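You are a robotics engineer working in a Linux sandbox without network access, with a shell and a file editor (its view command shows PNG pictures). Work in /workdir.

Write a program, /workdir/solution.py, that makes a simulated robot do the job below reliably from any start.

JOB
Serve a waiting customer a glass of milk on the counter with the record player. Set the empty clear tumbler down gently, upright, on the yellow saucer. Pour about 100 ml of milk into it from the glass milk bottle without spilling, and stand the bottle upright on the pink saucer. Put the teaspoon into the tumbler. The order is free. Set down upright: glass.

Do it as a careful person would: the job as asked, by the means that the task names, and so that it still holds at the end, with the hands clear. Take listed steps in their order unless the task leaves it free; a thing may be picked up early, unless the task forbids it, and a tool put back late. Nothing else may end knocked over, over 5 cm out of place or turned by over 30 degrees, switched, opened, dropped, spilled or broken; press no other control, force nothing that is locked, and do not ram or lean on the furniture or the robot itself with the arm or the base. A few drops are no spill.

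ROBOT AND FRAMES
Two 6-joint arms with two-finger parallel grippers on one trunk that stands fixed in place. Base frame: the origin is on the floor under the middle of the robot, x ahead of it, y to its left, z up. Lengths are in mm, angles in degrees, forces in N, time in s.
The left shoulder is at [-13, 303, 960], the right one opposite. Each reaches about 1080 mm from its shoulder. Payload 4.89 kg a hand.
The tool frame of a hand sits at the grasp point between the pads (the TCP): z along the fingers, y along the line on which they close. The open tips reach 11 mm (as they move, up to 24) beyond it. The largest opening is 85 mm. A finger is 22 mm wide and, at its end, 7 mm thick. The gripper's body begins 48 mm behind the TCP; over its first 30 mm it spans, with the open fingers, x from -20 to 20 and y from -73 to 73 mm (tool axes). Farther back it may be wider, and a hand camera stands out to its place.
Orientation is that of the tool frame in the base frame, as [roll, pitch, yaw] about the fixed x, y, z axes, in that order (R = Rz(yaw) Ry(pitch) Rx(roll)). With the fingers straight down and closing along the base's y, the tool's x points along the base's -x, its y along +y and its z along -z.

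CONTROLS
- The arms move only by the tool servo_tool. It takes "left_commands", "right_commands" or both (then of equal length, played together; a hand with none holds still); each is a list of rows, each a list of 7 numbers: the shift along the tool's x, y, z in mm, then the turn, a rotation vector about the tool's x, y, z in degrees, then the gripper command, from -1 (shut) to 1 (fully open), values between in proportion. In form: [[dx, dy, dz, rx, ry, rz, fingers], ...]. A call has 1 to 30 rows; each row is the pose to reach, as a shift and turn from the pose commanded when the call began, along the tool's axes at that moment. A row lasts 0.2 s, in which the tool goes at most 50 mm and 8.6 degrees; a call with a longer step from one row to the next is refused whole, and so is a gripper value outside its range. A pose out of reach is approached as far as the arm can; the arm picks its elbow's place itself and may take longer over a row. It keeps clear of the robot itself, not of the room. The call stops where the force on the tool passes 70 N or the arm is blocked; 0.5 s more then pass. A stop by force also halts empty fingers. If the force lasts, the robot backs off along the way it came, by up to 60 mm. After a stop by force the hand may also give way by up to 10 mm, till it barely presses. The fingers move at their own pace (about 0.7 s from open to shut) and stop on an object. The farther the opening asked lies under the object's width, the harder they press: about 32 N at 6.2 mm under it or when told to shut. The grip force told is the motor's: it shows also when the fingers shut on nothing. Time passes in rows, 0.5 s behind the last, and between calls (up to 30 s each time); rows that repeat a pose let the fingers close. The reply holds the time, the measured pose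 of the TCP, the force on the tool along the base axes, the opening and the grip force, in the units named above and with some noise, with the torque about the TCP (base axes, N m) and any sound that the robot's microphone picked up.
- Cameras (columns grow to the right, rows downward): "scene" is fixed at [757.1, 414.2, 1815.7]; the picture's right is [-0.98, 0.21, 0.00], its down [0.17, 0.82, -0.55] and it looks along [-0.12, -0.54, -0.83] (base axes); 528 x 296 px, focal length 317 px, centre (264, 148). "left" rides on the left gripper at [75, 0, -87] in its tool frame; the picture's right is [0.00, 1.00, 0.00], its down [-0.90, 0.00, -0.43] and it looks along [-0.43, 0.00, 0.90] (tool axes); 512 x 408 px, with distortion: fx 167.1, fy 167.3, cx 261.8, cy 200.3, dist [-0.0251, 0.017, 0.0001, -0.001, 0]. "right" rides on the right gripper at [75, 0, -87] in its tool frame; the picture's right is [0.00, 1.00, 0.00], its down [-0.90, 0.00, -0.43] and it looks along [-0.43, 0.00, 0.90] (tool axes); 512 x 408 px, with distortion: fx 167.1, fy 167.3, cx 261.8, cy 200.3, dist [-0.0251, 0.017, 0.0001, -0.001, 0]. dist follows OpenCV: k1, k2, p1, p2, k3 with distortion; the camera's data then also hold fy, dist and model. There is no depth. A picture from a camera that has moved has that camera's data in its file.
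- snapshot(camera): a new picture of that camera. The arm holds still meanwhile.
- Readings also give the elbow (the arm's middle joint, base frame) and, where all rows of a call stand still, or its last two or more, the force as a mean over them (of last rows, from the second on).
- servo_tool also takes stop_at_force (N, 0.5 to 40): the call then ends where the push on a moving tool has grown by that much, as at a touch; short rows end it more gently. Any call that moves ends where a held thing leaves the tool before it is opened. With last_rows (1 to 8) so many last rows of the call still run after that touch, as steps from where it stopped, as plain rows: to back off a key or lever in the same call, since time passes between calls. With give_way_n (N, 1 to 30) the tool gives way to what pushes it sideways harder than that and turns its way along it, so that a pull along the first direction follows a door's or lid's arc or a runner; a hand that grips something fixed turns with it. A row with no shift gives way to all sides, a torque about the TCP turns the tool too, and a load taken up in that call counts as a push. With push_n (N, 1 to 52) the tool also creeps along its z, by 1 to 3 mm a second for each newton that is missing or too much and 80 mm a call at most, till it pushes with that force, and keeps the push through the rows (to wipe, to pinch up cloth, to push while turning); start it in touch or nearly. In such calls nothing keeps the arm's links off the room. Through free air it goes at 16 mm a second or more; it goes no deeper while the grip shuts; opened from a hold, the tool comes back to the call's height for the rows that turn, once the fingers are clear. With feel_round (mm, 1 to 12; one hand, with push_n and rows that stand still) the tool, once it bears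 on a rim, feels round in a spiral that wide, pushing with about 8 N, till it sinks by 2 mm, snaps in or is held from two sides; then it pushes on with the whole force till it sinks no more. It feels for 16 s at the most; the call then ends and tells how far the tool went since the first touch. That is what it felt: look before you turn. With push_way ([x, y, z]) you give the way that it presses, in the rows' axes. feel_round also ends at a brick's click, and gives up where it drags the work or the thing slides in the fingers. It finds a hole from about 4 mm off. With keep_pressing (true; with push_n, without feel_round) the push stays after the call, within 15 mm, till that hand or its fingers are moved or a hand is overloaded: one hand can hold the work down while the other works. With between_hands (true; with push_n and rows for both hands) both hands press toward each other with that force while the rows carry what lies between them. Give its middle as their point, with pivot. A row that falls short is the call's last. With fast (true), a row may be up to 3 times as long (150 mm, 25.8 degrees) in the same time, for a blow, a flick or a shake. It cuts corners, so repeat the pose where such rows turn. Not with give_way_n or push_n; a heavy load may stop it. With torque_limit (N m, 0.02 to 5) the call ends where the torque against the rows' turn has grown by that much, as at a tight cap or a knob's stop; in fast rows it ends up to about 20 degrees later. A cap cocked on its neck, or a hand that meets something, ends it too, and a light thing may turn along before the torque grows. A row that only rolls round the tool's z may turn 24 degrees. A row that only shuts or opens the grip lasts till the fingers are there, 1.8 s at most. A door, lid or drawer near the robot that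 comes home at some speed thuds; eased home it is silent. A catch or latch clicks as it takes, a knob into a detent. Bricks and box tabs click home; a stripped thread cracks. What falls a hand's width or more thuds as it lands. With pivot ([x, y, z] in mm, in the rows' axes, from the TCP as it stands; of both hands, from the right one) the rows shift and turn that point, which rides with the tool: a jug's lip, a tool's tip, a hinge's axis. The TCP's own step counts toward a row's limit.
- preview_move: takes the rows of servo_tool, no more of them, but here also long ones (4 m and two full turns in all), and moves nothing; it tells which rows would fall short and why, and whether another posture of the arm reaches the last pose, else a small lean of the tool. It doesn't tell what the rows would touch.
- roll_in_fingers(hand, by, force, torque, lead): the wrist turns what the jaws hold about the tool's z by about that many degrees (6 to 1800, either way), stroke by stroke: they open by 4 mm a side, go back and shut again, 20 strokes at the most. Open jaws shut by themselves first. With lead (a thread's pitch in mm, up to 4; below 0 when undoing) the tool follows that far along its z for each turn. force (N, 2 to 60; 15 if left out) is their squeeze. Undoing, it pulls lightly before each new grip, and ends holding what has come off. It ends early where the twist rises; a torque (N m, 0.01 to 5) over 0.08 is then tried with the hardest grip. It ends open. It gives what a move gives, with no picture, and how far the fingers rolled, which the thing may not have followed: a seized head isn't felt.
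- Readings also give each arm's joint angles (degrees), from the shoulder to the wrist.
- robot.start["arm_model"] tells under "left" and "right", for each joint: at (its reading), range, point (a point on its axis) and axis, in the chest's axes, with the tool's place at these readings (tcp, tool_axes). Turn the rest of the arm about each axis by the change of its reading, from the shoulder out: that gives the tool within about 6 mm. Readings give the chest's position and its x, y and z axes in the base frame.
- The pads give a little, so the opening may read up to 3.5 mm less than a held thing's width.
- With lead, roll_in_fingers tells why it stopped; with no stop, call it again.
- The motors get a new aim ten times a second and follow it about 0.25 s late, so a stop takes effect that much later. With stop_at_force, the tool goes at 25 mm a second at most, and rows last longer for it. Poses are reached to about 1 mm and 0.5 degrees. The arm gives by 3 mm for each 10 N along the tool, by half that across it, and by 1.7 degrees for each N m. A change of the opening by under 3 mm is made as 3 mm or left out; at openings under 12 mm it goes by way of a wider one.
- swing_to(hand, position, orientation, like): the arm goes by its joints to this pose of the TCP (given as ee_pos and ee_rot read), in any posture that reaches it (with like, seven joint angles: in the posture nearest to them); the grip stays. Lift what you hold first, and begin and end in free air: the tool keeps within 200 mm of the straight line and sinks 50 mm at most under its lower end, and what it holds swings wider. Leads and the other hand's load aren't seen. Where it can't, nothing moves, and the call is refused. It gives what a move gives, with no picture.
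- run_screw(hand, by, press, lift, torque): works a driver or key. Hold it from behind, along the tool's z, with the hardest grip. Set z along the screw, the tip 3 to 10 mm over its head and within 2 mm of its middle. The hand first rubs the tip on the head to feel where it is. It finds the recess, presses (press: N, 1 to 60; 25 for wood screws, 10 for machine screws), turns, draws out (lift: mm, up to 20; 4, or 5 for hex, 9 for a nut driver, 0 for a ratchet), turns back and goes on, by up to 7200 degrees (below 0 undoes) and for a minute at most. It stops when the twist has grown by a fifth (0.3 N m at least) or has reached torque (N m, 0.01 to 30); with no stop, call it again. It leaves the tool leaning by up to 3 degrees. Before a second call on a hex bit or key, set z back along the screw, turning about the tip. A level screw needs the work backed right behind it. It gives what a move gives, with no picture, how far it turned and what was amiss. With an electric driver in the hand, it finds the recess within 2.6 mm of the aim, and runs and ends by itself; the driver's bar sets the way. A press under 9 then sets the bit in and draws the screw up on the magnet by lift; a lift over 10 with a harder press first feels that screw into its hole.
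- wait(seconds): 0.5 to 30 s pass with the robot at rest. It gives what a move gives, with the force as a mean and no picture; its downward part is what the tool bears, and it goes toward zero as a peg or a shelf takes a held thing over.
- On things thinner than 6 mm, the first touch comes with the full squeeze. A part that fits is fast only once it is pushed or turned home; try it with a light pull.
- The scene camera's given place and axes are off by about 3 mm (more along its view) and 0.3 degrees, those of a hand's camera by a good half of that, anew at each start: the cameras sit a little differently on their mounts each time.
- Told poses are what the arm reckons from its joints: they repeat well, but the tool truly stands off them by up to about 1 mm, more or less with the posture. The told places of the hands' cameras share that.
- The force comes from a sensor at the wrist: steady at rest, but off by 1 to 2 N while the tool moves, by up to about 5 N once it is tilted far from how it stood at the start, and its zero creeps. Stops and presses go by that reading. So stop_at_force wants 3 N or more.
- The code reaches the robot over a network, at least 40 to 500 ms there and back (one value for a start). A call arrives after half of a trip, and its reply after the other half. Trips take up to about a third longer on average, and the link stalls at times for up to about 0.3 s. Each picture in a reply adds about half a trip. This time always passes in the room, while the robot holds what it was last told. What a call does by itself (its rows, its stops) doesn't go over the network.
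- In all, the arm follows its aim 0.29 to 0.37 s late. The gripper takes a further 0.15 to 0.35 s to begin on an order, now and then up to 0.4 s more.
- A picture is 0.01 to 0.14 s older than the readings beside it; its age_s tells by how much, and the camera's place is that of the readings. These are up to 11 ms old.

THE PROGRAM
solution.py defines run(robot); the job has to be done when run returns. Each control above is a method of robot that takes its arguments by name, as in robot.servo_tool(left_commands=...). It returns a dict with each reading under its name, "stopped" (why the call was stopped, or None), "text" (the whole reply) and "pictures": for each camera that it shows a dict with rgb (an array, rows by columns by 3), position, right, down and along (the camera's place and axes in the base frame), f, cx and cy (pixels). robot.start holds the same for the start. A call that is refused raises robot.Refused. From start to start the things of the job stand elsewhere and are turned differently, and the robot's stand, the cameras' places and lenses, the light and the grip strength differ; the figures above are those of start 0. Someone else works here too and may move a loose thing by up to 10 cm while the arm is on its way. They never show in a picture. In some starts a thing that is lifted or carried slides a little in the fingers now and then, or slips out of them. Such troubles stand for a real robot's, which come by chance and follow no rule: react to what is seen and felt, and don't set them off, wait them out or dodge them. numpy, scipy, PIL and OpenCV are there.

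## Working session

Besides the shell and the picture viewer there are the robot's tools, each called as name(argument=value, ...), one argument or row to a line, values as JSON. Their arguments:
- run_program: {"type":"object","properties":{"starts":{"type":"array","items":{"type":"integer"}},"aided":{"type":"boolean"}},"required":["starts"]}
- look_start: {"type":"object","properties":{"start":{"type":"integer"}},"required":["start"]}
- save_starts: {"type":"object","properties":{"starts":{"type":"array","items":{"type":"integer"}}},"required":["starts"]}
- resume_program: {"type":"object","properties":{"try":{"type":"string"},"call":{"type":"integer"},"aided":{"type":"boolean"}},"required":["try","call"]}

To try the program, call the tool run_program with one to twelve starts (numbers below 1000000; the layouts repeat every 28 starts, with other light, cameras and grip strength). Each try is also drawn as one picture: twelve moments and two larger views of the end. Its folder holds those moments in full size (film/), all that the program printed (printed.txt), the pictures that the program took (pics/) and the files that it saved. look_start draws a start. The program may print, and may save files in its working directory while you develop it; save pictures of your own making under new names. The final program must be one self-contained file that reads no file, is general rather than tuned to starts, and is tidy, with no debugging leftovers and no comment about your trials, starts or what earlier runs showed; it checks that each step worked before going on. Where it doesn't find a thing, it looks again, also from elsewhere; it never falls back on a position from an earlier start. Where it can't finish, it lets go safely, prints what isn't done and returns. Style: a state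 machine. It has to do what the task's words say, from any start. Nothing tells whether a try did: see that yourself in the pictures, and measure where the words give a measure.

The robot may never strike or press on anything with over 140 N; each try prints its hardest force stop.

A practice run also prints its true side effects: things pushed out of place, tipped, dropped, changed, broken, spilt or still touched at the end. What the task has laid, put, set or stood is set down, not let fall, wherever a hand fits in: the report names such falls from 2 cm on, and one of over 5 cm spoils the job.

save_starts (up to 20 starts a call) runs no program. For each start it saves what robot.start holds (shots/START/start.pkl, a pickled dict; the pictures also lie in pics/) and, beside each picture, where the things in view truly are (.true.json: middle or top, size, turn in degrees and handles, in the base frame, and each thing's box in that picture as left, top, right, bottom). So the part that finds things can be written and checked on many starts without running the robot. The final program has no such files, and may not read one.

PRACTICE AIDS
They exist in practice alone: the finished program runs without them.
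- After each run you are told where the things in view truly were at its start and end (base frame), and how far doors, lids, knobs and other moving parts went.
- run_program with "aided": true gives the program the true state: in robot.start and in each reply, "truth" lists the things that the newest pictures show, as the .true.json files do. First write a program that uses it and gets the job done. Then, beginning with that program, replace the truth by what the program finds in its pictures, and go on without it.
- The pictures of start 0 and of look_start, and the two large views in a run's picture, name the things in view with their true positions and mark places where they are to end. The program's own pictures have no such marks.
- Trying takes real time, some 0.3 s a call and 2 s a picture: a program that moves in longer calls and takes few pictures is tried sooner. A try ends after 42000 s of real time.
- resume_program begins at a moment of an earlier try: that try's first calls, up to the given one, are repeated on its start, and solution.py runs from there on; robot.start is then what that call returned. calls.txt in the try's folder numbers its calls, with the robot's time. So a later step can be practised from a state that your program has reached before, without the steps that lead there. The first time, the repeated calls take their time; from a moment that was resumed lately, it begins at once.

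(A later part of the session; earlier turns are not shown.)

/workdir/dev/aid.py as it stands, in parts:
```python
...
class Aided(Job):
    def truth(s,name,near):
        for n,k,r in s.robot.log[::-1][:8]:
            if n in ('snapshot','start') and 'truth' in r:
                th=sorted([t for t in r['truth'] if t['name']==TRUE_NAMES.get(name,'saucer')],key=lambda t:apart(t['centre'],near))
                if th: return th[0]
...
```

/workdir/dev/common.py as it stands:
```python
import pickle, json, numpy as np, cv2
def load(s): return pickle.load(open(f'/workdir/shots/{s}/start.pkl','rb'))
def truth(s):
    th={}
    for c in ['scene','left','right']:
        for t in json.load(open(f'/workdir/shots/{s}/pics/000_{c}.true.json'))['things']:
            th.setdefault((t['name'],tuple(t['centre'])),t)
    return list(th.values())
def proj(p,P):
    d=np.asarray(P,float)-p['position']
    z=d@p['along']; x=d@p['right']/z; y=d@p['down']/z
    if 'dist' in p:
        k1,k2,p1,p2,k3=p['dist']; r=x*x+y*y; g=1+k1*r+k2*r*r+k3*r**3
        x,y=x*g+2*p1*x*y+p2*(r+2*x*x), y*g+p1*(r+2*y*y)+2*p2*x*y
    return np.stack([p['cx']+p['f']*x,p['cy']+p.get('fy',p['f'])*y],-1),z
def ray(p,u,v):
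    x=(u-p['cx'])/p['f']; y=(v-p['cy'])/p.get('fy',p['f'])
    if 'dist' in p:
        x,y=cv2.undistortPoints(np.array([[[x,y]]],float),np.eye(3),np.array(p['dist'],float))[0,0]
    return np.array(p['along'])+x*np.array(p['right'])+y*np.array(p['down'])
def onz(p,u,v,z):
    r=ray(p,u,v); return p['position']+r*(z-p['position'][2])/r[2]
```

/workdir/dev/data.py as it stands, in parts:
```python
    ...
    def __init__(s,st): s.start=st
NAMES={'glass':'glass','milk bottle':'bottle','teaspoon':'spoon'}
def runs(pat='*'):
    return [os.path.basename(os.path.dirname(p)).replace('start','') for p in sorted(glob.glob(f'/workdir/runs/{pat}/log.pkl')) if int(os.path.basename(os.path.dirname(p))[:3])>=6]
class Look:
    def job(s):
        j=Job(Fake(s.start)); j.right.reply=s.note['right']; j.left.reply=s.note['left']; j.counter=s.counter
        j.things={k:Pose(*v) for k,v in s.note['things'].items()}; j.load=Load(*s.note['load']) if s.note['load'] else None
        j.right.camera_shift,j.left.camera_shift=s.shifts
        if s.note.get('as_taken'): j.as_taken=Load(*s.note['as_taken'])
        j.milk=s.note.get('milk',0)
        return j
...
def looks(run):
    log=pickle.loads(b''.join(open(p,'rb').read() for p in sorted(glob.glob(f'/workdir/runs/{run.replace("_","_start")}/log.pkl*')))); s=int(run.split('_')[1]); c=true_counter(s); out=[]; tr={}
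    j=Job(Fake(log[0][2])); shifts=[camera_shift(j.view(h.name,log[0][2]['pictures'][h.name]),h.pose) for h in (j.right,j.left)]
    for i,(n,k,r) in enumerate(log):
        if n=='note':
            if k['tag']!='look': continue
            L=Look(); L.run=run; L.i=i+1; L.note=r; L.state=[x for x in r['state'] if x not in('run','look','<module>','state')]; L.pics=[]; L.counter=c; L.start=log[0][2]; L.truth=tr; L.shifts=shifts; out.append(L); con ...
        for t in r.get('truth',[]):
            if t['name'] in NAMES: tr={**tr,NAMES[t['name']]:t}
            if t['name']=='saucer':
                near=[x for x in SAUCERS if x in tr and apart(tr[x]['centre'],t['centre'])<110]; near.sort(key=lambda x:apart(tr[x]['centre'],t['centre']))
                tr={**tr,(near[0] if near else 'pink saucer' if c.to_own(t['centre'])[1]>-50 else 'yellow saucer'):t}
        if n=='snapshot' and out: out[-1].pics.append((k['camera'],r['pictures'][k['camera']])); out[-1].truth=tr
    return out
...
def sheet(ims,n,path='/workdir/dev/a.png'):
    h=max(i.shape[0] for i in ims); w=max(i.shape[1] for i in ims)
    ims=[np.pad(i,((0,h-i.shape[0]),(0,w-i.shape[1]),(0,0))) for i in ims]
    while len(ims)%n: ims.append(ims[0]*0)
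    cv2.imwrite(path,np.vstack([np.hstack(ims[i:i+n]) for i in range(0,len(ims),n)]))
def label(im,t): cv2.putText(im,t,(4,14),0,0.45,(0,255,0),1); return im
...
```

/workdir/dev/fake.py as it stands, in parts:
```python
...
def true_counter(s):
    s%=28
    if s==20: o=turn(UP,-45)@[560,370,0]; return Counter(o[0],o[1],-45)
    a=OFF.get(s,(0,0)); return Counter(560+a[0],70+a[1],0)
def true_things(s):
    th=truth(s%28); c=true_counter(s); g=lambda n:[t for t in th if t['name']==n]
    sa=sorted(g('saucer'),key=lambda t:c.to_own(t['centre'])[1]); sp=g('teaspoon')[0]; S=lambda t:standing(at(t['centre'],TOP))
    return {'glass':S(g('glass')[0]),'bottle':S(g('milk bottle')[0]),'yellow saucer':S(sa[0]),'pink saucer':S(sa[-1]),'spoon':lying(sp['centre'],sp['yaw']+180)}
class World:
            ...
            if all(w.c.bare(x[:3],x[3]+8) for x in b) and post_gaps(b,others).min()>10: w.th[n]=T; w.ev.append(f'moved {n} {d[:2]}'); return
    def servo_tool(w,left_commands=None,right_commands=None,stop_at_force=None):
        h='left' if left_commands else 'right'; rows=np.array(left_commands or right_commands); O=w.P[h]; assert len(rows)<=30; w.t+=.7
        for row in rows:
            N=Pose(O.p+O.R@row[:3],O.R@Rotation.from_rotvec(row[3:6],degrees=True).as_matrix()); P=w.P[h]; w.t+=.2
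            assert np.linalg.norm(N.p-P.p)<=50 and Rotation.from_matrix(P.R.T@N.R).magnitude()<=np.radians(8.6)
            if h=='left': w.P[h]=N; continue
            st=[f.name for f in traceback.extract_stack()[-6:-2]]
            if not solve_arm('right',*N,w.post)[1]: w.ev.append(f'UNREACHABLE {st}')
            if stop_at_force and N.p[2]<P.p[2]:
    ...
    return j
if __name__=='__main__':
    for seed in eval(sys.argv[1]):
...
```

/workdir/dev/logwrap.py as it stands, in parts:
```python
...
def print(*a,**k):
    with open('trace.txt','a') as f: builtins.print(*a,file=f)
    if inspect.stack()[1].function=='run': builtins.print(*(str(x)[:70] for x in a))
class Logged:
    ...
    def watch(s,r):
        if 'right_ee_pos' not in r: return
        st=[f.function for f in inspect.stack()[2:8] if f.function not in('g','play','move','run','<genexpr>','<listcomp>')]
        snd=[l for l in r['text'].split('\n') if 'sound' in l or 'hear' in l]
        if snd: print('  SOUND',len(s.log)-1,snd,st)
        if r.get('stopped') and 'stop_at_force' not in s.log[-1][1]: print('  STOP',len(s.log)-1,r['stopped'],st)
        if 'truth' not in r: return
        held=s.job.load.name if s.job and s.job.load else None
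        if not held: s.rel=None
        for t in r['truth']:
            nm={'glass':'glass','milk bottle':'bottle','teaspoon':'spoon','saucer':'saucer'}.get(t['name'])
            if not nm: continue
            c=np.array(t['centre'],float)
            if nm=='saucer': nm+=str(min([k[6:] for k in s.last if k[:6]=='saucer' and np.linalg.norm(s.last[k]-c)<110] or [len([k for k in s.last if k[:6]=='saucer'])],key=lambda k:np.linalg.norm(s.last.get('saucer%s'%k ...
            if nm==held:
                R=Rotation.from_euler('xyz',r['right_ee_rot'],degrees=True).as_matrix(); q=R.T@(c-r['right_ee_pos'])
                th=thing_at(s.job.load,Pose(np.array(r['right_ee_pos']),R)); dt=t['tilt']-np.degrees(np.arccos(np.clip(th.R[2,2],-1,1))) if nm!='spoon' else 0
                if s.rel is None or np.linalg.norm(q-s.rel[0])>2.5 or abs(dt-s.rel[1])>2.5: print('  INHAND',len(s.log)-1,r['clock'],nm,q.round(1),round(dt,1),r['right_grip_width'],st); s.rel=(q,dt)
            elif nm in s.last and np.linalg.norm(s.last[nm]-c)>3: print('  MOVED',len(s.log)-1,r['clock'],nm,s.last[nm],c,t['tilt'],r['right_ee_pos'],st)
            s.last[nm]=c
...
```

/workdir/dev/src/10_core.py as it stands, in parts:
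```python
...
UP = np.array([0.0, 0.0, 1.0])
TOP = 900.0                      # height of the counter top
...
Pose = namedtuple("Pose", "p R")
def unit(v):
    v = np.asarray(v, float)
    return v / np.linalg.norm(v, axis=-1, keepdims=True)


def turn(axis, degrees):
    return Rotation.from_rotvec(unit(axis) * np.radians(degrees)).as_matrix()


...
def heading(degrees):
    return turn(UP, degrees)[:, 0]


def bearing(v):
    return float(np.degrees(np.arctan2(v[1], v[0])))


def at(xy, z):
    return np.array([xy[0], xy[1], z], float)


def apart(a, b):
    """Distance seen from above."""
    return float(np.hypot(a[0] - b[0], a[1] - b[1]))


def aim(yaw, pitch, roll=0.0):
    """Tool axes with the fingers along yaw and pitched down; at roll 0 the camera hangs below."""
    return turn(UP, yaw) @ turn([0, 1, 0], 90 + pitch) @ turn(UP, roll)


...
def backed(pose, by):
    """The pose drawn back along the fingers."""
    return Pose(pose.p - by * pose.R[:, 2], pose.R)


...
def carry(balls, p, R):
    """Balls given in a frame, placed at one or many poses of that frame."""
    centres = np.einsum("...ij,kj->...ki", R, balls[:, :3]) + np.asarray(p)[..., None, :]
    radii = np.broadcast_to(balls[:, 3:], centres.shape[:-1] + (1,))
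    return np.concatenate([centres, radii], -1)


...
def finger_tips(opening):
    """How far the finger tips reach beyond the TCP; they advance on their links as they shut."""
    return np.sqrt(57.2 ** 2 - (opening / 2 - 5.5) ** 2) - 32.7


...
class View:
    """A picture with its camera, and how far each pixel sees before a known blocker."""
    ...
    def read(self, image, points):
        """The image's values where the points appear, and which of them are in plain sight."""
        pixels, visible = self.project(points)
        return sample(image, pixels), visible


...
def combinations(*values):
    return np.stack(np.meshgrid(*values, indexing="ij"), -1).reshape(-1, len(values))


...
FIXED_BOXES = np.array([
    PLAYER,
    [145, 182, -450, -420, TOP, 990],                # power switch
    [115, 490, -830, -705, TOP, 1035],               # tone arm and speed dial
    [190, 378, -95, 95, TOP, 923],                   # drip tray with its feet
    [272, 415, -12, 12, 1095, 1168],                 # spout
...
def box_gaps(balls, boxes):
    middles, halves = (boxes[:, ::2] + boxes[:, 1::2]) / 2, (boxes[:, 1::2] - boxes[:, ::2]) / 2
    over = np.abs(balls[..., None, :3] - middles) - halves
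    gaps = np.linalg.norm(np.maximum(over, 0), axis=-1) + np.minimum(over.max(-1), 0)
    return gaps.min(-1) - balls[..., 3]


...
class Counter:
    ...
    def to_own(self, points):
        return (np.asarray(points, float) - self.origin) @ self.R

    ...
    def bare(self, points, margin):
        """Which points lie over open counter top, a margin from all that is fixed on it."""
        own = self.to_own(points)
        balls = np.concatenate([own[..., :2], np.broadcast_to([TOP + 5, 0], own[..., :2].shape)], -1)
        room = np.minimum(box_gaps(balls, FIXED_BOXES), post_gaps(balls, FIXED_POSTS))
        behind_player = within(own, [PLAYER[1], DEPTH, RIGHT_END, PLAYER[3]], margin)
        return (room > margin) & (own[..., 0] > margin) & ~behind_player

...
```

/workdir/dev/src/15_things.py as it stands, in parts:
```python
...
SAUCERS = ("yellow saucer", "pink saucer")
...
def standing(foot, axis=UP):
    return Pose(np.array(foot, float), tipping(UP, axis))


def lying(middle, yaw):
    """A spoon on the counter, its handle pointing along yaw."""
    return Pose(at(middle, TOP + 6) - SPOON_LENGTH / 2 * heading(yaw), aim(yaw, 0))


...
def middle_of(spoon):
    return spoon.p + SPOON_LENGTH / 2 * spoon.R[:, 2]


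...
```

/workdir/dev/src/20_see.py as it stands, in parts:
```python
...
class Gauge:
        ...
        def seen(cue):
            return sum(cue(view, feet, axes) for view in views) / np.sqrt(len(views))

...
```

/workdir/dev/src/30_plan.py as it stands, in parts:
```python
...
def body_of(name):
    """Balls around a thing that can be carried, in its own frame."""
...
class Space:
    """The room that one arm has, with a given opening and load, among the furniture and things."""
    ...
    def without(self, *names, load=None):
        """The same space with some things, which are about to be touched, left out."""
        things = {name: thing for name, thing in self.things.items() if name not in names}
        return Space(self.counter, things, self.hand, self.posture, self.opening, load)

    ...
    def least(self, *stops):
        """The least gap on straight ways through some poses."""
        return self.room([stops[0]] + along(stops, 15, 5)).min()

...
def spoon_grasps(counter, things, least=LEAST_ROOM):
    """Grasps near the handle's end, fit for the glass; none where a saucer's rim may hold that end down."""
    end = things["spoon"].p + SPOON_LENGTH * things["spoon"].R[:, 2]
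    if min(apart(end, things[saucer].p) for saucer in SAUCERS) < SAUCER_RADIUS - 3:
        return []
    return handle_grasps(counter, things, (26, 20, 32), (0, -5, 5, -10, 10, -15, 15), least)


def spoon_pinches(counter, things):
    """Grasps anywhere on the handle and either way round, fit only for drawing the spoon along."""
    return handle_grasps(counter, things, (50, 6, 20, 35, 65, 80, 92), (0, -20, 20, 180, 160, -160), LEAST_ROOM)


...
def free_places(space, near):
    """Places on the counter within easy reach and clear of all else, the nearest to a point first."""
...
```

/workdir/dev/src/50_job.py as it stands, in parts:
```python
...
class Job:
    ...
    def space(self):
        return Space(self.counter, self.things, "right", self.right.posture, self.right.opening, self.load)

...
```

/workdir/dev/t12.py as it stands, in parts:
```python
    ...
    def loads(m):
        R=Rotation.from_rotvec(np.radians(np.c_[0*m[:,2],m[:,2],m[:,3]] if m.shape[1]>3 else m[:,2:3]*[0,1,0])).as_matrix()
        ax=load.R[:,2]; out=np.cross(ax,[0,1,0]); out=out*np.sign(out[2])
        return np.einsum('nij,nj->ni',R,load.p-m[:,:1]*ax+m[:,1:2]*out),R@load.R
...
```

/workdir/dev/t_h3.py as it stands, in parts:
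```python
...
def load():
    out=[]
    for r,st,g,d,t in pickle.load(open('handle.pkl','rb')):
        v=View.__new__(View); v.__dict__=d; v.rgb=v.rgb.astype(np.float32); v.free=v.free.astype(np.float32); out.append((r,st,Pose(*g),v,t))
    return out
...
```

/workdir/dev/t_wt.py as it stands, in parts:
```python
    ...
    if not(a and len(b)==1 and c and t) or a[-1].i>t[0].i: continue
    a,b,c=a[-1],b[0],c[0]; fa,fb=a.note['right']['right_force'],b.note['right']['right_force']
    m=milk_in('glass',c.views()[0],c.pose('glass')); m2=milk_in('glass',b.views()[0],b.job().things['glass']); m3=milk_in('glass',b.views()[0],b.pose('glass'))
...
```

View /workdir/dev/a.png

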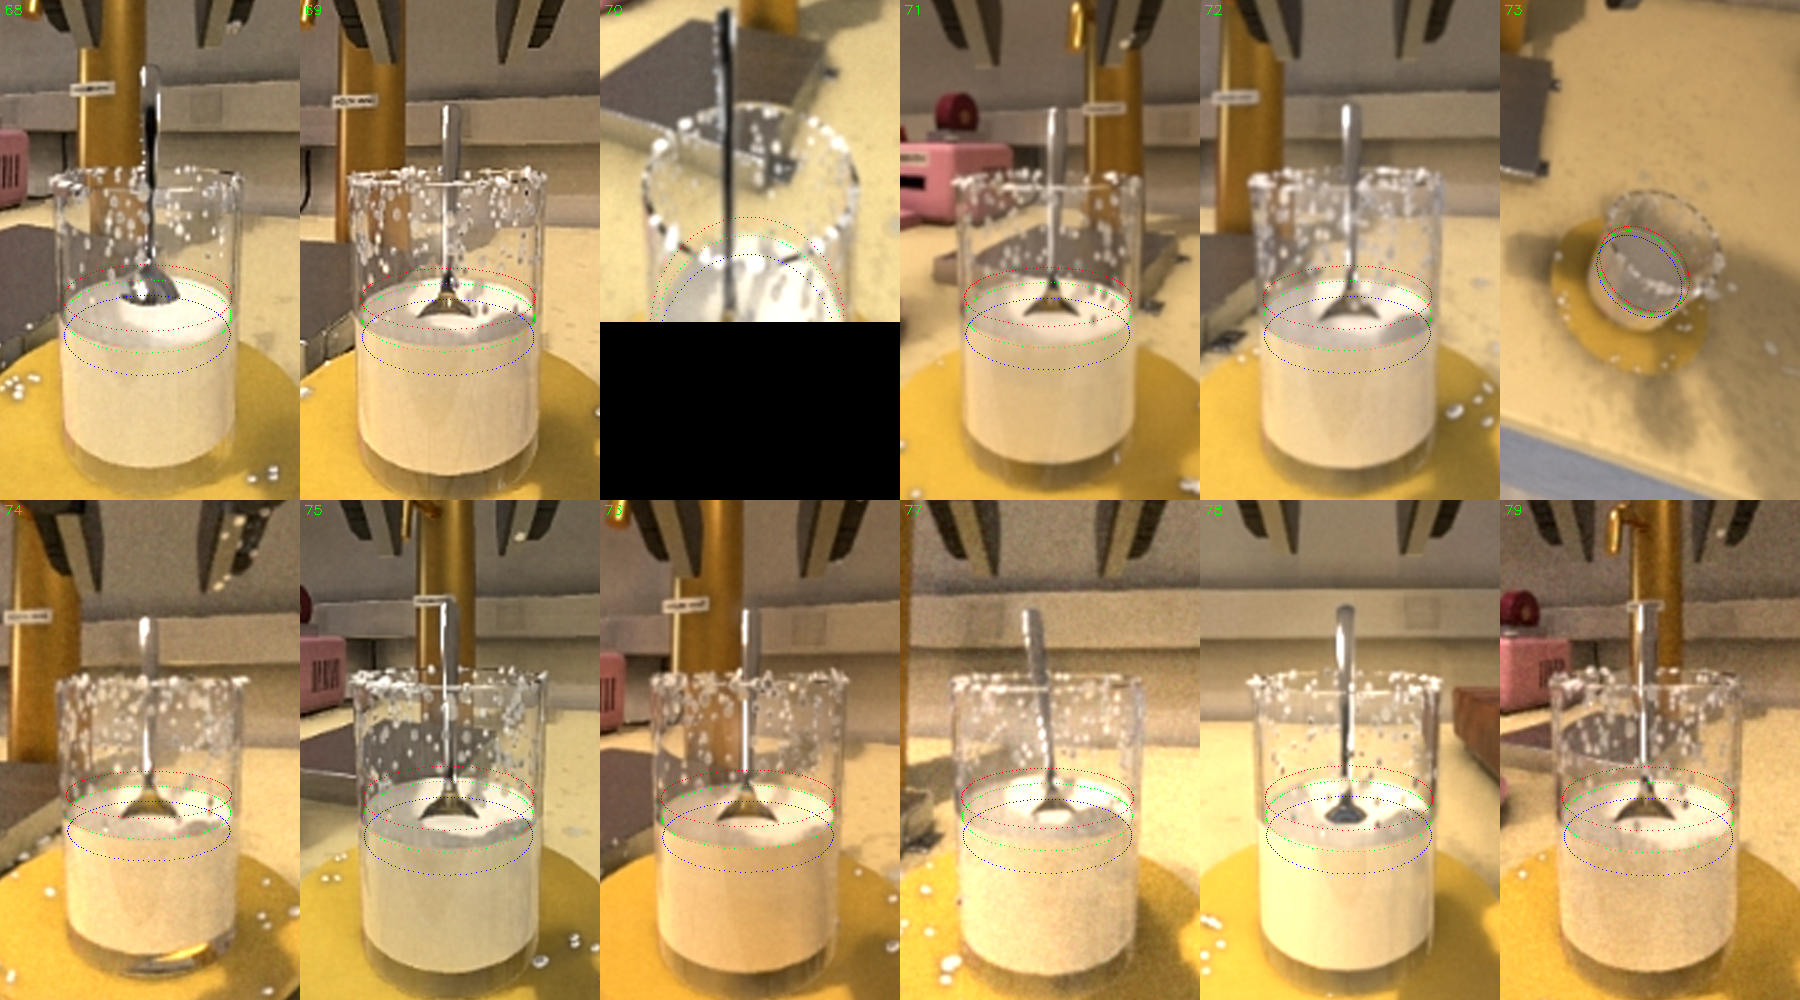

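View /workdir/runs/023_start73/film.png

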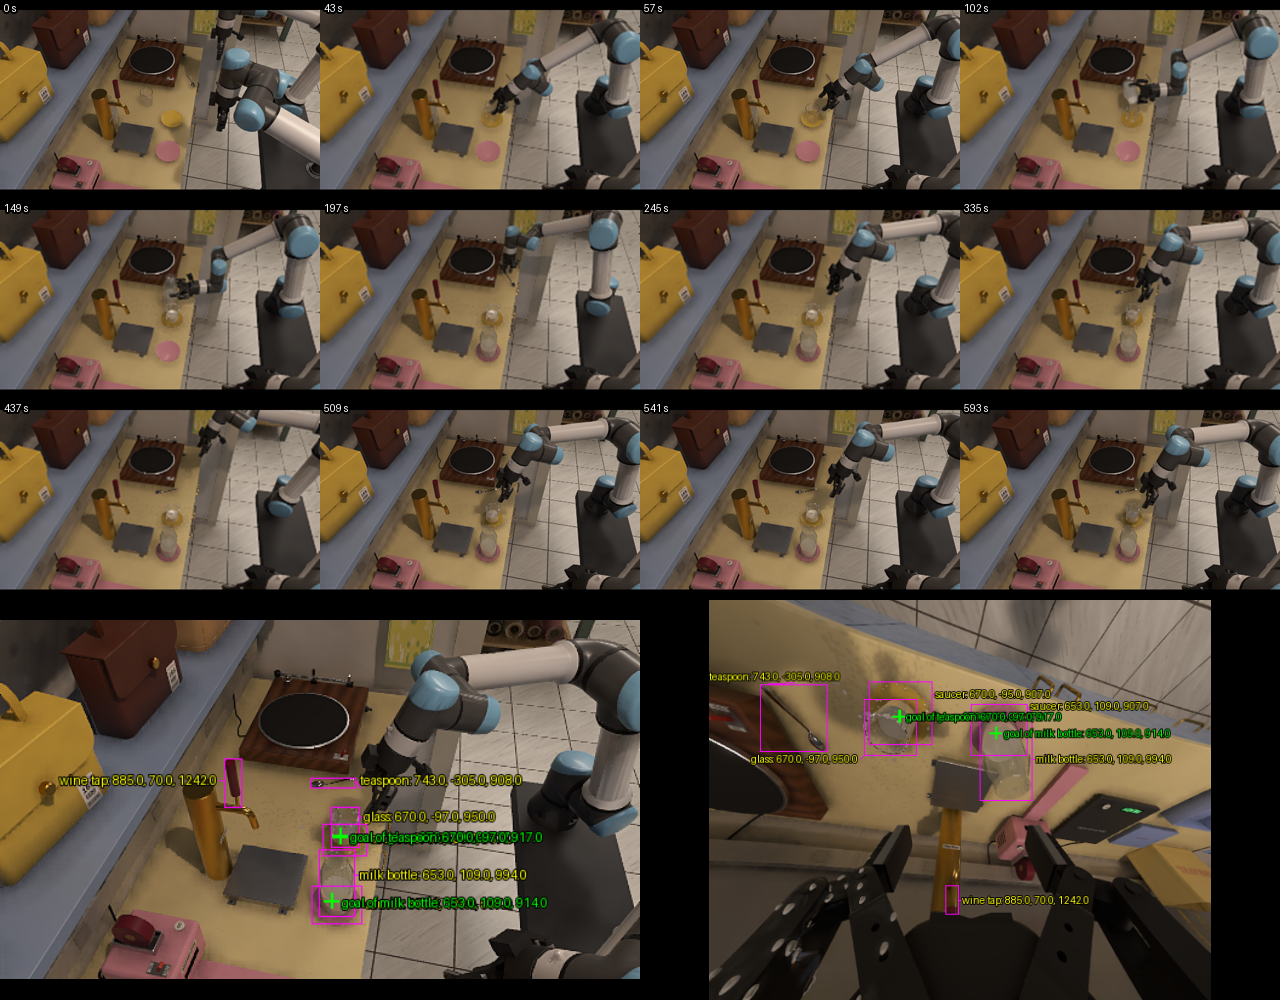

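```bash
cd /workdir/runs; for r in 023_start68 023_start71 023_start73 023_start78 023_start69; do echo $r; n=$(grep -n swing $r/calls.txt | tail -1 | cut -d: -f1); tail -n +$n $r/calls.txt | head -75 | awk '{d=$2-p; p=$2; printf "%s:%s%.1f ", $1, ($4=="snapshot"?"P":""), d} END{print ""}'; done
cd /workdir/dev; grep -h "load spoon\|isn't in the hand\|left the tool" ../runs/01[2-7]*/trace.txt | grep -o "w [0-9.]*" | sort -k2 -n | awk '{printf "%d\n",$2}' | uniq -c | tr '\n' ';'; grep -l "spoon isn't in the hand" ../runs/*/printed.txt;  grep "spoon: a move was" ../runs/*/printed.txt | cut -c1-120
```

```text
023_start68
93:175.2 94:1.6 95:2.7 96:4.2 97:1.7 98:P0.2 99:1.7 100:2.1 101:3.5 102:1.7 103:1.8 104:1.7 105:1.4 106:2.1 107:1.2 108:4.2 109:1.5 110:1.9 111:1.8 112:P0.3 113:2.4 114:P0.2 115:2.2 116:P0.2 117:2.2 118:P0.2 119:P0.4 120:P0.4 121:18.9 122:2.1 123:4.5 124:1.6 125:P0.2 126:1.8 127:P0.2 128:1.7 129:1.9 130:4.0 131:1.7 132:1.9 133:3.7 134:4.2 135:P0.3 136:3.1 137:1.5 138:2.0 139:1.2 140:2.2 141:1.7 142:P0.2 143:2.4 144:P0.2 145:2.2 146:P0.2 147:2.3 148:P0.3 149:P0.4 150:P0.4 151:19.3 152:2.6 153:1.5 154:1.6 155:P0.2 156:1.7 157:P0.3 158:1.7 159:P0.2 160:1.7 161:1.0 162:1.7 163:1.4 164:1.6 165:P0.3 166:1.7 167:2.1 
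023_start71
93:159.9 94:1.4 95:2.5 96:3.1 97:1.5 98:P0.0 99:1.5 100:1.9 101:3.6 102:1.3 103:1.3 104:1.8 105:1.9 106:1.7 107:3.1 108:P0.0 109:2.2 110:P0.0 111:2.0 112:P0.1 113:1.9 114:P0.2 115:P0.1 116:P0.2 117:18.4 118:1.6 119:2.9 120:1.5 121:P0.1 122:1.4 123:P0.1 124:1.4 125:1.9 126:3.4 127:1.5 128:1.7 129:2.9 130:2.8 131:P0.1 132:4.1 133:P0.1 134:3.6 135:6.9 136:1.3 137:1.9 138:P0.1 139:1.4 140:1.9 141:1.5 
023_start73
95:184.4 96:1.8 97:3.0 98:2.5 99:1.7 100:P0.2 101:1.8 102:1.9 103:3.8 104:1.7 105:1.9 106:1.7 107:1.5 108:2.1 109:1.7 110:1.9 111:3.3 112:P0.3 113:2.4 114:P0.2 115:2.2 116:P0.2 117:2.3 118:P0.2 119:P0.4 120:P0.4 121:19.1 122:3.1 123:2.5 124:1.9 125:P0.2 126:1.7 127:2.0 128:4.0 129:1.4 130:1.9 131:3.0 132:1.4 133:2.2 134:1.5 135:1.9 136:3.6 137:P0.3 138:2.4 139:P0.2 140:2.3 141:P0.1 142:2.3 143:P0.2 144:P0.4 145:P0.4 146:18.1 147:1.3 148:1.2 149:2.9 150:P0.2 151:2.4 152:P0.2 153:2.2 154:P0.3 155:2.2 156:P0.3 157:P0.3 158:P0.4 159:17.9 160:1.4 161:1.1 162:2.9 163:P0.2 164:2.4 165:P0.3 166:2.2 167:P0.3 168:2.2 169:P0.3 
023_start78
93:162.5 94:1.8 95:2.6 96:4.5 97:1.7 98:P0.1 99:1.6 100:1.8 101:3.9 102:1.6 103:1.7 104:3.4 105:4.2 106:P0.2 107:4.2 108:P0.2 109:3.5 110:1.5 111:1.9 112:1.2 113:1.8 114:2.4 115:P0.1 116:2.4 117:P0.1 118:2.2 119:P0.1 120:2.1 121:P0.2 122:P0.3 123:P0.2 124:19.1 125:2.2 126:4.2 127:2.5 128:P0.2 129:1.6 130:P0.1 131:1.6 132:1.8 133:4.0 134:1.7 135:2.5 136:1.5 137:2.0 138:2.3 139:4.0 140:1.4 141:2.0 142:2.2 143:P0.2 144:2.3 145:P0.1 146:3.0 147:P0.2 148:2.9 149:P0.2 150:P0.3 151:P0.2 152:18.9 153:2.6 154:3.2 155:2.4 156:P0.1 157:1.6 158:P0.1 159:1.6 160:1.8 161:3.8 162:1.6 163:1.8 164:3.4 165:3.4 166:P0.2 167:4.3 
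023_start69
95:170.0 96:1.8 97:2.6 98:3.2 99:1.6 100:P0.1 101:1.6 102:2.0 103:3.7 104:1.6 105:1.8 106:3.4 107:3.0 108:P0.1 109:4.5 110:P0.1 111:3.9 112:6.9 113:1.4 114:2.2 115:P0.1 116:1.8 117:2.0 118:1.6 
     14 0;      9 2;      2 3;      2 4;      2 5;      2 6;      2 7;     17 8;     10 9;      2 12;../runs/007_start1/printed.txt
../runs/007_start2/printed.txt
../runs/010_start18/printed.txt
../runs/010_start22/printed.txt
../runs/012_start24/printed.txt
../runs/014_start1/printed.txt
../runs/014_start22/printed.txt
../runs/018_start56/printed.txt
../runs/018_start58/printed.txt
../runs/018_start64/printed.txt
../runs/023_start71/printed.txt
../runs/008_start4/printed.txt:take_spoon: a move was stopped: stopped in row 5 (right hand): the held thing left the to
../runs/010_start22/printed.txt:take_spoon: a move was stopped: stopped in row 5 (right hand): the held thing left the t
../runs/012_start16/printed.txt:take_spoon: a move was stopped: stopped in row 8 (right hand): the held thing left the t
../runs/012_start17/printed.txt:place_spoon: a move was stopped: stopped in row 15 (right hand): the held thing left the
../runs/012_start24/printed.txt:take_spoon: a move was stopped: stopped in row 4 (right hand): the held thing left the t
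../runs/014_start16/printed.txt:take_spoon: a move was stopped: stopped in row 5 (right hand): the held thing left the t
../runs/015_start39/printed.txt:place_spoon: a move was stopped: stopped in row 12 (right hand): the h
../runs/015_start42/printed.txt:take_spoon: a move was stopped: stopped in row 4 (right hand): the hel
../runs/015_start42/printed.txt:take_spoon: a move was stopped: stopped in row 9 (right hand): the hel
../runs/018_start61/printed.txt:place_spoon: a move was stopped: stopped in row 1 (right hand): the held thing left the 
../runs/023_start68/printed.txt:take_spoon: a move was stopped: stopped in row 5 (right hand): the held thing left the t
../runs/023_start68/printed.txt:place_spoon: a move was stopped: stopped in row 6 (right hand): the held thing left the 
../runs/023_start73/printed.txt:take_spoon: a move was stopped: stopped in row 5 (right hand): the held thing left the t
../runs/023_start73/printed.txt:take_spoon: a move was stopped: stopped in row 11 (right hand): the held thing left the 
../runs/023_start78/printed.txt:place_spoon: a move was stopped: stopped in row 8 (right hand): the held thing left the 
```

```bash
cd /workdir/dev; export OMP_NUM_THREADS=1 OPENBLAS_NUM_THREADS=1
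cat > t_sg.py <<'EOF'
from data import *
np.set_printoptions(precision=1,suppress=True,linewidth=200)
rows=[]
for run in runs():
    if int(run[:3])<9: continue
    log=pickle.loads(b''.join(open(p,'rb').read() for p in sorted(glob.glob(f'/workdir/runs/{run.replace("_","_start")}/log.pkl*'))))
    S=[(k,r) for n,k,r in log if n=='servo_tool' and 'right_commands' in k]
    for i,(k,r) in enumerate(S):
        if i and k['right_commands'][-1][6]==-1 and 24<S[i-1][1]['right_grip_width']<32:
            def rel(r):
                t=[t for t in r.get('truth',[]) if t['name']=='teaspoon']
                if not t: return None
                R=Rotation.from_euler('xyz',r['right_ee_rot'],degrees=True).as_matrix(); q=R.T@(np.array(t[0]['centre'])-r['right_ee_pos']); dy=(t[0]['yaw']-bearing(R[:,0])+180)%360-180
                return q,dy,t[0]['centre'][2]
            b=S[i-1][1]; a=rel(b); c=rel(r)
            ws=[x[1]['right_grip_width'] for x in S[i:i+4]]; st=[j for j,x in enumerate(S[i:i+6]) if x[1]['stopped'] and 'left the' in x[1]['stopped']]
            if a: 
                side=a[0][1]+a[0][0]*np.tan(np.radians(a[1]))
                print(run,'z %.1f->%.1f fz %.1f->%.1f'%(b['right_ee_pos'][2]-900,r['right_ee_pos'][2]-900,b['right_force'][2],r['right_force'][2]),'x %.0f side %.1f dyaw %.0f'%(a[0][0],side,a[1]),'cz',a[2],c and c[2],'w',*ws,'gf',r['right_grasp_force'],'LEFT %s'%st if st else '')
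EOF
python t_sg.py
```

```text
010_10 z 23.8->24.4 fz 1.1->1.7 x 44 side -3.4 dyaw -3 cz 907.0 907.0 w 8.8 8.8 8.8 8.8 gf 40.0 
010_18 z 23.6->23.7 fz 0.3->0.3 x -18 side 36.2 dyaw 8 cz 907.0 907.0 w 0.0 20.0 20.0 20.0 gf 22.2 
010_18 z 23.5->24.2 fz 0.4->1.5 x 41 side -1.6 dyaw -1 cz 907.0 907.0 w 8.8 8.8 8.8 8.8 gf 27.8 
010_22 z 23.7->23.9 fz 2.0->1.9 x -10 side -67.2 dyaw -1 cz 907.0 907.0 w 0.0 20.0 20.0 20.0 gf 20.4 
010_22 z 23.6->24.3 fz 1.7->2.9 x 42 side 3.0 dyaw 3 cz 907.0 907.0 w 8.8 0.0 20.0 20.0 gf 27.3 LEFT [1]
010_22 z 23.8->24.3 fz 1.9->2.2 x 38 side -1.5 dyaw -3 cz 907.0 907.0 w 8.8 8.8 8.8 8.8 gf 26.3 
010_5 z 23.6->26.3 fz 0.9->6.7 x 39 side 0.4 dyaw 0 cz 907.0 908.0 w 8.1 3.0 gf 41.6 
010_6 z 24.1->24.8 fz 0.9->2.1 x 43 side -0.3 dyaw -2 cz 907.0 907.0 w 8.6 8.6 8.3 8.3 gf 43.7 LEFT [5]
010_7 z 24.5->25.0 fz 1.6->1.9 x 48 side 0.3 dyaw 1 cz 907.0 907.0 w 9.2 9.2 9.2 9.2 gf 34.5 
010_9 z 23.2->23.8 fz 1.2->2.3 x 44 side -1.0 dyaw -1 cz 907.0 907.0 w 8.8 8.8 8.8 8.8 gf 24.5 
012_13 z 23.3->24.0 fz 0.2->2.5 x 46 side -3.2 dyaw -3 cz 907.0 907.0 w 9.1 8.9 8.9 8.9 gf 35.3 
012_15 z 23.7->24.2 fz 1.2->1.7 x 44 side -0.4 dyaw -2 cz 907.0 907.0 w 9.2 9.2 9.2 9.2 gf 31.6 
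012_19 z 25.0->25.5 fz 1.0->2.0 x 45 side -1.1 dyaw 0 cz 907.0 907.0 w 9.2 9.2 8.8 8.8 gf 36.3 
012_20 z 23.4->24.1 fz 0.8->1.4 x 45 side -1.9 dyaw -2 cz 907.0 907.0 w 9.4 9.4 9.4 9.4 gf 20.6 
012_21 z 23.6->24.1 fz 1.0->2.5 x 46 side -1.3 dyaw -2 cz 907.0 907.0 w 9.2 9.2 9.2 9.2 gf 30.6 
012_23 z 23.7->24.2 fz 1.2->1.3 x 45 side -2.3 dyaw -3 cz 907.0 907.0 w 9.2 9.2 9.2 9.2 gf 33.4 
012_25 z 24.2->24.7 fz 1.1->1.4 x 44 side -1.6 dyaw -0 cz 907.0 907.0 w 9.2 9.2 9.2 9.2 gf 36.0 
012_26 z 24.1->25.0 fz 1.0->1.4 x 50 side -0.6 dyaw 0 cz 907.0 907.0 w 9.2 9.2 9.2 9.2 gf 32.4 
012_27 z 23.6->24.1 fz 0.7->1.3 x 42 side 0.2 dyaw -2 cz 907.0 907.0 w 8.8 8.8 8.8 8.8 gf 31.0 
014_0 z 23.8->24.3 fz 1.8->2.4 x 46 side 2.2 dyaw 1 cz 907.0 907.0 w 9.2 9.2 9.2 9.2 gf 31.7 
014_16 z 23.7->24.2 fz 0.9->1.9 x 45 side 1.6 dyaw 0 cz 907.0 907.0 w 9.2 9.2 0.0 19.9 gf 35.4 LEFT [2]
014_16 z 23.8->24.2 fz 1.0->1.9 x 46 side 2.3 dyaw 0 cz 907.0 907.0 w 9.2 9.2 9.2 9.2 gf 35.4 
014_17 z 23.4->23.9 fz 1.0->1.6 x 47 side -0.1 dyaw 1 cz 907.0 907.0 w 9.3 9.3 9.3 9.3 gf 38.5 
014_18 z 23.7->26.8 fz 0.9->5.8 x 41 side 0.1 dyaw 2 cz 907.0 908.0 w 7.5 2.9 2.9 2.9 gf 27.7 
014_2 z 23.6->24.2 fz 1.3->2.3 x 47 side -1.8 dyaw 0 cz 907.0 907.0 w 9.2 9.2 8.3 8.3 gf 35.0 
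014_22 z 23.7->23.9 fz 1.8->1.8 x 96 side 10.9 dyaw -3 cz 907.0 907.0 w 0.0 20.0 20.0 20.0 gf 21.6 
014_22 z 23.6->24.3 fz 1.4->3.0 x 41 side -1.5 dyaw -3 cz 907.0 907.0 w 8.8 8.8 8.8 8.8 gf 26.6 
014_24 z 23.4->23.9 fz 0.3->1.3 x 44 side -2.6 dyaw -2 cz 907.0 907.0 w 9.2 9.2 9.2 9.2 gf 35.6 
014_3 z 23.6->24.2 fz 2.0->2.4 x 42 side 0.8 dyaw -1 cz 907.0 907.0 w 8.8 8.8 8.8 8.8 gf 41.7 
015_31 z 23.6->24.1 fz 0.9->1.8 x 41 side 0.5 dyaw -1 cz 907.0 907.0 w 8.8 8.8 8.8 2.4 gf 38.6 
015_31 z 23.3->26.7 fz 0.6->6.0 x 41 side 0.4 dyaw 1 cz 907.0 912.0 w 2.9 2.9 2.9 2.9 gf 33.7 
015_33 z 24.5->24.9 fz 0.9->1.7 x 39 side -0.7 dyaw -0 cz 907.0 907.0 w 8.7 8.7 8.7 8.7 gf 35.1 
015_34 z 23.6->24.2 fz 1.8->2.6 x 46 side -0.1 dyaw -2 cz 907.0 907.0 w 9.1 9.1 9.1 9.1 gf 37.9 
015_35 z 23.6->24.1 fz 0.2->1.5 x 48 side 0.4 dyaw 1 cz 907.0 907.0 w 9.2 9.2 9.2 9.2 gf 45.3 
015_36 z 24.0->24.5 fz 1.2->2.0 x 48 side -0.3 dyaw 1 cz 907.0 907.0 w 9.2 9.2 9.2 9.2 gf 32.9 
015_37 z 23.8->24.3 fz 1.4->2.1 x 40 side 1.2 dyaw -1 cz 907.0 907.0 w 8.8 8.5 8.5 8.5 gf 23.6 
015_38 z 23.0->23.7 fz 0.4->2.4 x 43 side -2.3 dyaw -3 cz 907.0 907.0 w 8.8 8.8 8.8 8.8 gf 31.9 
015_39 z 23.7->24.2 fz 1.3->2.0 x 44 side 1.9 dyaw 2 cz 907.0 907.0 w 9.3 9.3 9.3 9.3 gf 43.9 LEFT [4]
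015_40 z 24.0->24.5 fz 0.0->1.7 x 43 side -0.4 dyaw -1 cz 907.0 907.0 w 8.8 8.8 8.8 8.8 gf 38.8 
015_42 z 199.0->211.4 fz 1.2->-4.4 x -218 side 509.9 dyaw 134 cz 907.0 907.0 w 2.9 0.0 0.0 85.2 gf 18.4 LEFT [1]
015_42 z 24.2->25.0 fz 1.4->1.5 x 46 side -1.4 dyaw -0 cz 907.0 907.0 w 9.2 9.2 0.0 20.0 gf 22.7 LEFT [2]
015_42 z 24.1->27.6 fz 1.0->6.8 x 47 side -0.6 dyaw -0 cz 907.0 910.0 w 3.2 3.6 3.6 3.6 gf 18.7 
015_42 z 24.1->25.3 fz 1.7->3.6 x 48 side -3.0 dyaw -2 cz 907.0 909.0 w 8.8 3.6 0.0 20.0 gf 22.8 LEFT [2]
015_42 z 24.2->24.7 fz 1.0->2.0 x 48 side 1.4 dyaw 1 cz 908.0 908.0 w 8.8 8.8 8.8 8.8 gf 23.1 
015_48 z 23.6->24.1 fz 1.2->1.9 x 43 side -1.3 dyaw -2 cz 907.0 907.0 w 9.1 9.1 9.1 9.1 gf 22.9 
015_50 z 23.5->24.4 fz 1.5->2.7 x 42 side -1.6 dyaw -3 cz 907.0 907.0 w 8.7 8.7 8.7 8.4 gf 36.4 
017_39 z 23.6->24.1 fz 1.2->1.8 x -27 side -1.5 dyaw -178 cz 908.0 908.0 w 8.1 8.1 28.5 28.5 gf 43.7 
017_39 z 23.7->24.5 fz 1.1->1.9 x 48 side 0.0 dyaw 0 cz 908.0 908.0 w 8.7 8.7 8.7 8.7 gf 43.9 
019_57 z 24.6->25.0 fz 1.0->1.7 x 38 side -1.6 dyaw -11 cz 907.0 910.0 w 2.3 2.3 2.3 2.3 gf 19.1 
```

```bash
cd /workdir/dev; export OMP_NUM_THREADS=1 OPENBLAS_NUM_THREADS=1
cat > t_shift2.py <<'EOF'
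import sys; sys.argv=['x']
exec(open('fake.py').read().replace("if __name__=='__main__':","if 0:"))
from collections import Counter as C
def cases():
    if os.path.exists('spcases.pkl'): return pickle.load(open('spcases.pkl','rb'))
    rng=np.random.default_rng(0); out=[(17,(743,-305),197)]; res=C()
    for s in range(28):
        c=true_counter(s); th=true_things(s); s0=middle_of(th['spoon']); th['glass']=standing(at(th['yellow saucer'].p,905)); th['bottle']=standing(at(th['pink saucer'].p,907)); o={k:v for k,v in th.items() if k!='spoon'}
        tp=free_places(Space(c,o,'right',1,8),th['spoon'].p+114*th['spoon'].R[:,2]+90*heading(c.yaw))[0]; n=0
        while n<60:
            a=rng.random(); m=[s0*(1-a)+a*tp,tp,tp*(1-a)+a*(th['glass'].p+[-60,-60,0])][rng.integers(3)]+rng.normal(size=3)*60; yaw=rng.uniform(0,360); sp=lying(m,yaw)
            b=carry(body_of('spoon'),*sp)
            if not c.bare(sp.p+55*sp.R[:,2],3) or box_gaps(np.c_[c.to_own(b[:,:3]),b[:,3]-4],FIXED_BOXES).min()<0: continue
            if min((np.linalg.norm(b[:,:2]-th[k].p[:2],axis=1)-np.where(b[:,3]>10,30,4)).min() for k in SAUCERS)<42: continue
            n+=1; t={**th,'spoon':sp}; k='direct' if spoon_grasps(c,t) else 'pinch' if spoon_pinches(c,t) else 'none'; res[k]+=1
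            if k=='none': out.append((s,tuple(m[:2]),yaw))
    print(res); pickle.dump(out,open('spcases.pkl','wb')); return out
def scene(s,m,yaw):
    th=true_things(s); th['glass']=standing(at(th['yellow saucer'].p,905)); th['bottle']=standing(at(th['pink saucer'].p,907)); th['spoon']=lying(m,yaw); return true_counter(s),th
def best_room(c,t,slants,leans):
    spoon=t['spoon']; under=[k for k in SAUCERS if apart(t[k].p,middle_of(spoon))<60]; space=Space(c,t,'right',1,28).without('spoon',*under); best=-99
    for fe,tw,sl,le in combinations((50,6,20,35,65,80,92),(0,-20,20,180,160,-160),slants,leans):
        R=turn(spoon.R[:,2],le)@aim(bearing(spoon.R[:,2])+tw,90+sl); spot=at(spoon.p+(140-fe)*spoon.R[:,2],TOP); P=Pose(spot-R@[-11*np.sign(np.round(R[2,0],1)),0,finger_tips(28)]+21*abs(R[2,1])*UP,R)
        if c.to_own(spot)[0]>0: best=max(best,space.least(backed(P,80),backed(P,12)))
    return best
if __name__=='__main__':
    for s,m,yaw in cases():
        c,t=scene(s,m,yaw); print(s,c.to_own(at(m,0))[:2],'yaw %.0f'%(yaw-c.yaw),'dys %.0f'%apart(m,t['glass'].p),*['%5.1f'%best_room(c,t,*a) for a in(([0],[0]),([-30,30],[0]),([0],[-12,12]),([0],[-22,22]),([-30,30],[-15,15]))],flush=True)
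EOF
timeout 570 python t_shift2.py
```

```text
Counter({'direct': 1418, 'pinch': 208, 'none': 54})
17 [ 183. -375.] yaw 197 dys 222   0.3  11.7  12.2  12.1  12.0
0 [  95.4 -178.9] yaw 45 dys 68   1.9   5.8  10.2  12.1  12.0
1 [ 277.8 -378.1] yaw 171 dys 252  -2.1   8.6  12.2  12.1  12.0
2 [ 175.7 -374.7] yaw 7 dys 235  -0.7   2.5  12.2  12.1  12.0
3 [ 355.7 -159.8] yaw 289 dys 278 -99.0  11.7  12.2  12.1  12.4
3 [ 123.8 -161.9] yaw 192 dys 71   3.4   6.8  11.4  12.1  12.0
3 [ 389.7 -340.2] yaw 73 dys 387 -99.0  11.7  12.2  12.1  12.4
5 [ 193.2 -292.4] yaw 173 dys 63   2.5   2.4  11.8  12.1  11.6
6 [ 329.4 -221.9] yaw 96 dys 233 -99.0  11.7  12.2  12.1  12.4
6 [ 393. -163.] yaw 128 dys 276 -99.0  11.7 -99.0  12.1  12.0
6 [ 226.4 -379.3] yaw 358 dys 280  -7.3  -4.5   5.4  11.9  11.6
7 [ 368.6 -226.3] yaw 267 dys 145 -99.0  11.7  12.2  12.1  12.4
9 [ 250.2 -371. ] yaw 185 dys 198  -3.4   1.1  11.9  12.1  11.6
9 [ 213.6 -378.8] yaw 198 dys 178  -3.3  -2.0  10.7  12.1  11.6
9 [ 168.4 -238.9] yaw 107 dys 64  -2.0   3.8   5.9  12.0  11.6
9 [ 148.1 -194.9] yaw 295 dys 62  -2.5   3.7   5.4  11.4  10.5
9 [ 129.6 -422.4] yaw 258 dys 186  -6.9   0.1   1.5   7.0   6.2
9 [ 354.  -210.9] yaw 353 dys 251 -99.0  11.7  12.2  12.1  12.4
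11 [ 169.3 -373.4] yaw 358 dys 279  -5.7  11.7  10.8  12.1  12.0
12 [ 199.4 -397.5] yaw 186 dys 250 -10.0  -3.1  -0.7  -1.1  -2.4
12 [ 164.6 -203.9] yaw 145 dys 64  -1.1  -1.8   7.4  12.1  11.2
12 [ 144.6 -397.5] yaw 232 dys 255   3.8  11.7   9.3  12.1  12.4
12 [ 182.8 -214.9] yaw 156 dys 68   3.3  -1.4   9.1  12.1  11.6
14 [ 444.1 -370.1] yaw 336 dys 442 -99.0  11.7 -99.0  -3.1  12.4
14 [ 171.9 -384.5] yaw 343 dys 281  -4.1   8.5   5.0  12.1  12.0
14 [ 370.6 -243.3] yaw 124 dys 316 -99.0  11.7  12.2  12.1  12.4
14 [  24.  -169.5] yaw 134 dys 75  -2.2   3.8   6.1  12.5  12.0
14 [ 198.9 -365.1] yaw 185 dys 273   1.9  11.7  12.2  12.1  12.4
14 [ 405.8 -281.2] yaw 115 dys 364 -99.0  11.7  12.2  12.1  12.4
15 [ 337.4 -190. ] yaw 303 dys 285 -99.0  11.7  12.2  12.1  12.4
18 [ 320.3 -144.3] yaw 331 dys 127 -99.0  11.7  12.2  12.1  12.4
18 [ 381.4 -199.3] yaw 152 dys 191 -99.0  11.7  12.2  12.1  12.4
18 [ 380.7 -244.3] yaw 305 dys 204 -99.0  11.7  12.2  12.1  12.4
18 [ 414.6 -338.1] yaw 219 dys 283  -1.0  11.7  12.2  12.1  12.4
18 [ 430.3 -316.6] yaw 55 dys 283 -99.0  11.7  12.2  12.1  12.4
18 [ 357.2 -287.1] yaw 99 dys 206 -99.0  11.7  12.2  12.1  12.4
18 [ 414.5 -224.7] yaw 183 dys 230 -99.0  11.7  12.2  12.1  12.4
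18 [ 388.8 -340.5] yaw 5 dys 265 -99.0  11.7  11.9   0.1  12.4
18 [ 402.5 -291.1] yaw 30 dys 246 -99.0  11.7  12.2  12.1  12.4
18 [ 397.4 -262.6] yaw 308 dys 227 -99.0  11.7  12.2  12.1  12.4
18 [ 407.2 -222.6] yaw 277 dys 222 -99.0  11.7  12.2  12.1  12.0
18 [ 382.4 -356.9] yaw 330 dys 272 -99.0  11.7  12.2  12.1  12.4
18 [ 439.9 -314.9] yaw 243 dys 290 -99.0  11.7  12.2  12.1  12.4
18 [ 439.6 -306.8] yaw 264 dys 286 -99.0  11.7  12.2  12.1  12.0
18 [ 404.4 -301.9] yaw 239 dys 253 -99.0  11.7  12.2  12.1  12.4
18 [ 359.  -205.4] yaw 283 dys 171 -99.0  11.7  12.2  12.1  12.4
18 [ 374.  -270.4] yaw 38 dys 211 -99.0  11.7  12.2  12.1  12.4
18 [ 415.9 -312.7] yaw 347 dys 269 -99.0  11.7  12.2  12.1  12.4
18 [ 487.  -258.2] yaw 230 dys 309 -99.0  11.7 -99.0  12.1  12.4
18 [ 407.4 -247. ] yaw 200 dys 230 -99.0  11.7  12.2  12.1  12.4
19 [ 400.5 -285.4] yaw 300 dys 345 -99.0  11.7 -99.0  12.1  12.0
20 [ 148.3 -180.6] yaw 95 dys 71   2.9   6.5  10.8  12.1  12.0
22 [ 149.4 -396.1] yaw 354 dys 115   2.4   9.2  11.9   6.1   9.8
25 [ 148.1 -393.1] yaw 357 dys 291   2.7   9.5  12.2   7.9  10.4
26 [ 156.7 -156.5] yaw 75 dys 66  -0.0  -0.7   8.0  10.7   8.4
```

```bash
cd /workdir/dev; export OMP_NUM_THREADS=1 OPENBLAS_NUM_THREADS=1
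cat > t_prof.py <<'EOF'
from data import *
C=[]
for r in [r for r in runs() if r[:3] in('014','015','017')]:
    for l in looks(r):
        t=l.truth.get('spoon')
        if not t or t['centre'][2]>909 or not l.pics or l.pics[0][0]!='right': continue
        p=l.pics[0][1]; d=np.array(t['centre'])-p['position']; D=np.linalg.norm(d); el=np.degrees(np.arcsin(-d[2]/D)); side=abs(np.cross(unit(d),heading(t['yaw']))[2])
        if unit(d)@p['along']>.62: C.append((side/D,r,l.i,D,el,t,p,l.shifts[0],l.job().right.pose))
C.sort(key=lambda c:-c[0]); print(C[0][5]); ims=[]; seen=set()
for sc,r,i,D,el,t,p,sh,P in C:
    if r in seen: continue
    v=View({**p,'position':p['position']+P.R@sh},np.array([[0,0,0,1.]])); h=heading(t['yaw']+180)
    xs,zs=np.meshgrid(np.arange(-80,80,.2),np.arange(25,-10,-.2)); pts=at(t['centre'],TOP)+xs[...,None]*h+zs[...,None]*UP
    im,ok=v.read(v.rgb,pts)
    if ok.mean()<.95: continue
    seen.add(r); im=np.clip(im[:,:,::-1]*190/np.percentile(im,80),0,255).astype(np.uint8).copy(); im[125,::6]=(0,0,255); im[55,::6]=(255,0,0); ims.append(label(im,'%s D%.0f el%.0f tilt %s'%(r,D,el,t['tilt'])))
    if len(ims)==8: break
sheet(ims,2)
EOF
python t_prof.py
```

```text
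{'name': 'teaspoon', 'centre': [701.0, -142.0, 907.0], 'size': [140.0, 29.0, 14.0], 'yaw': -119.0, 'tilt': 0, 'foot_top_z': [900.0, 914.0], 'handles': [[710.0, -125.0, 907.0]]}
```

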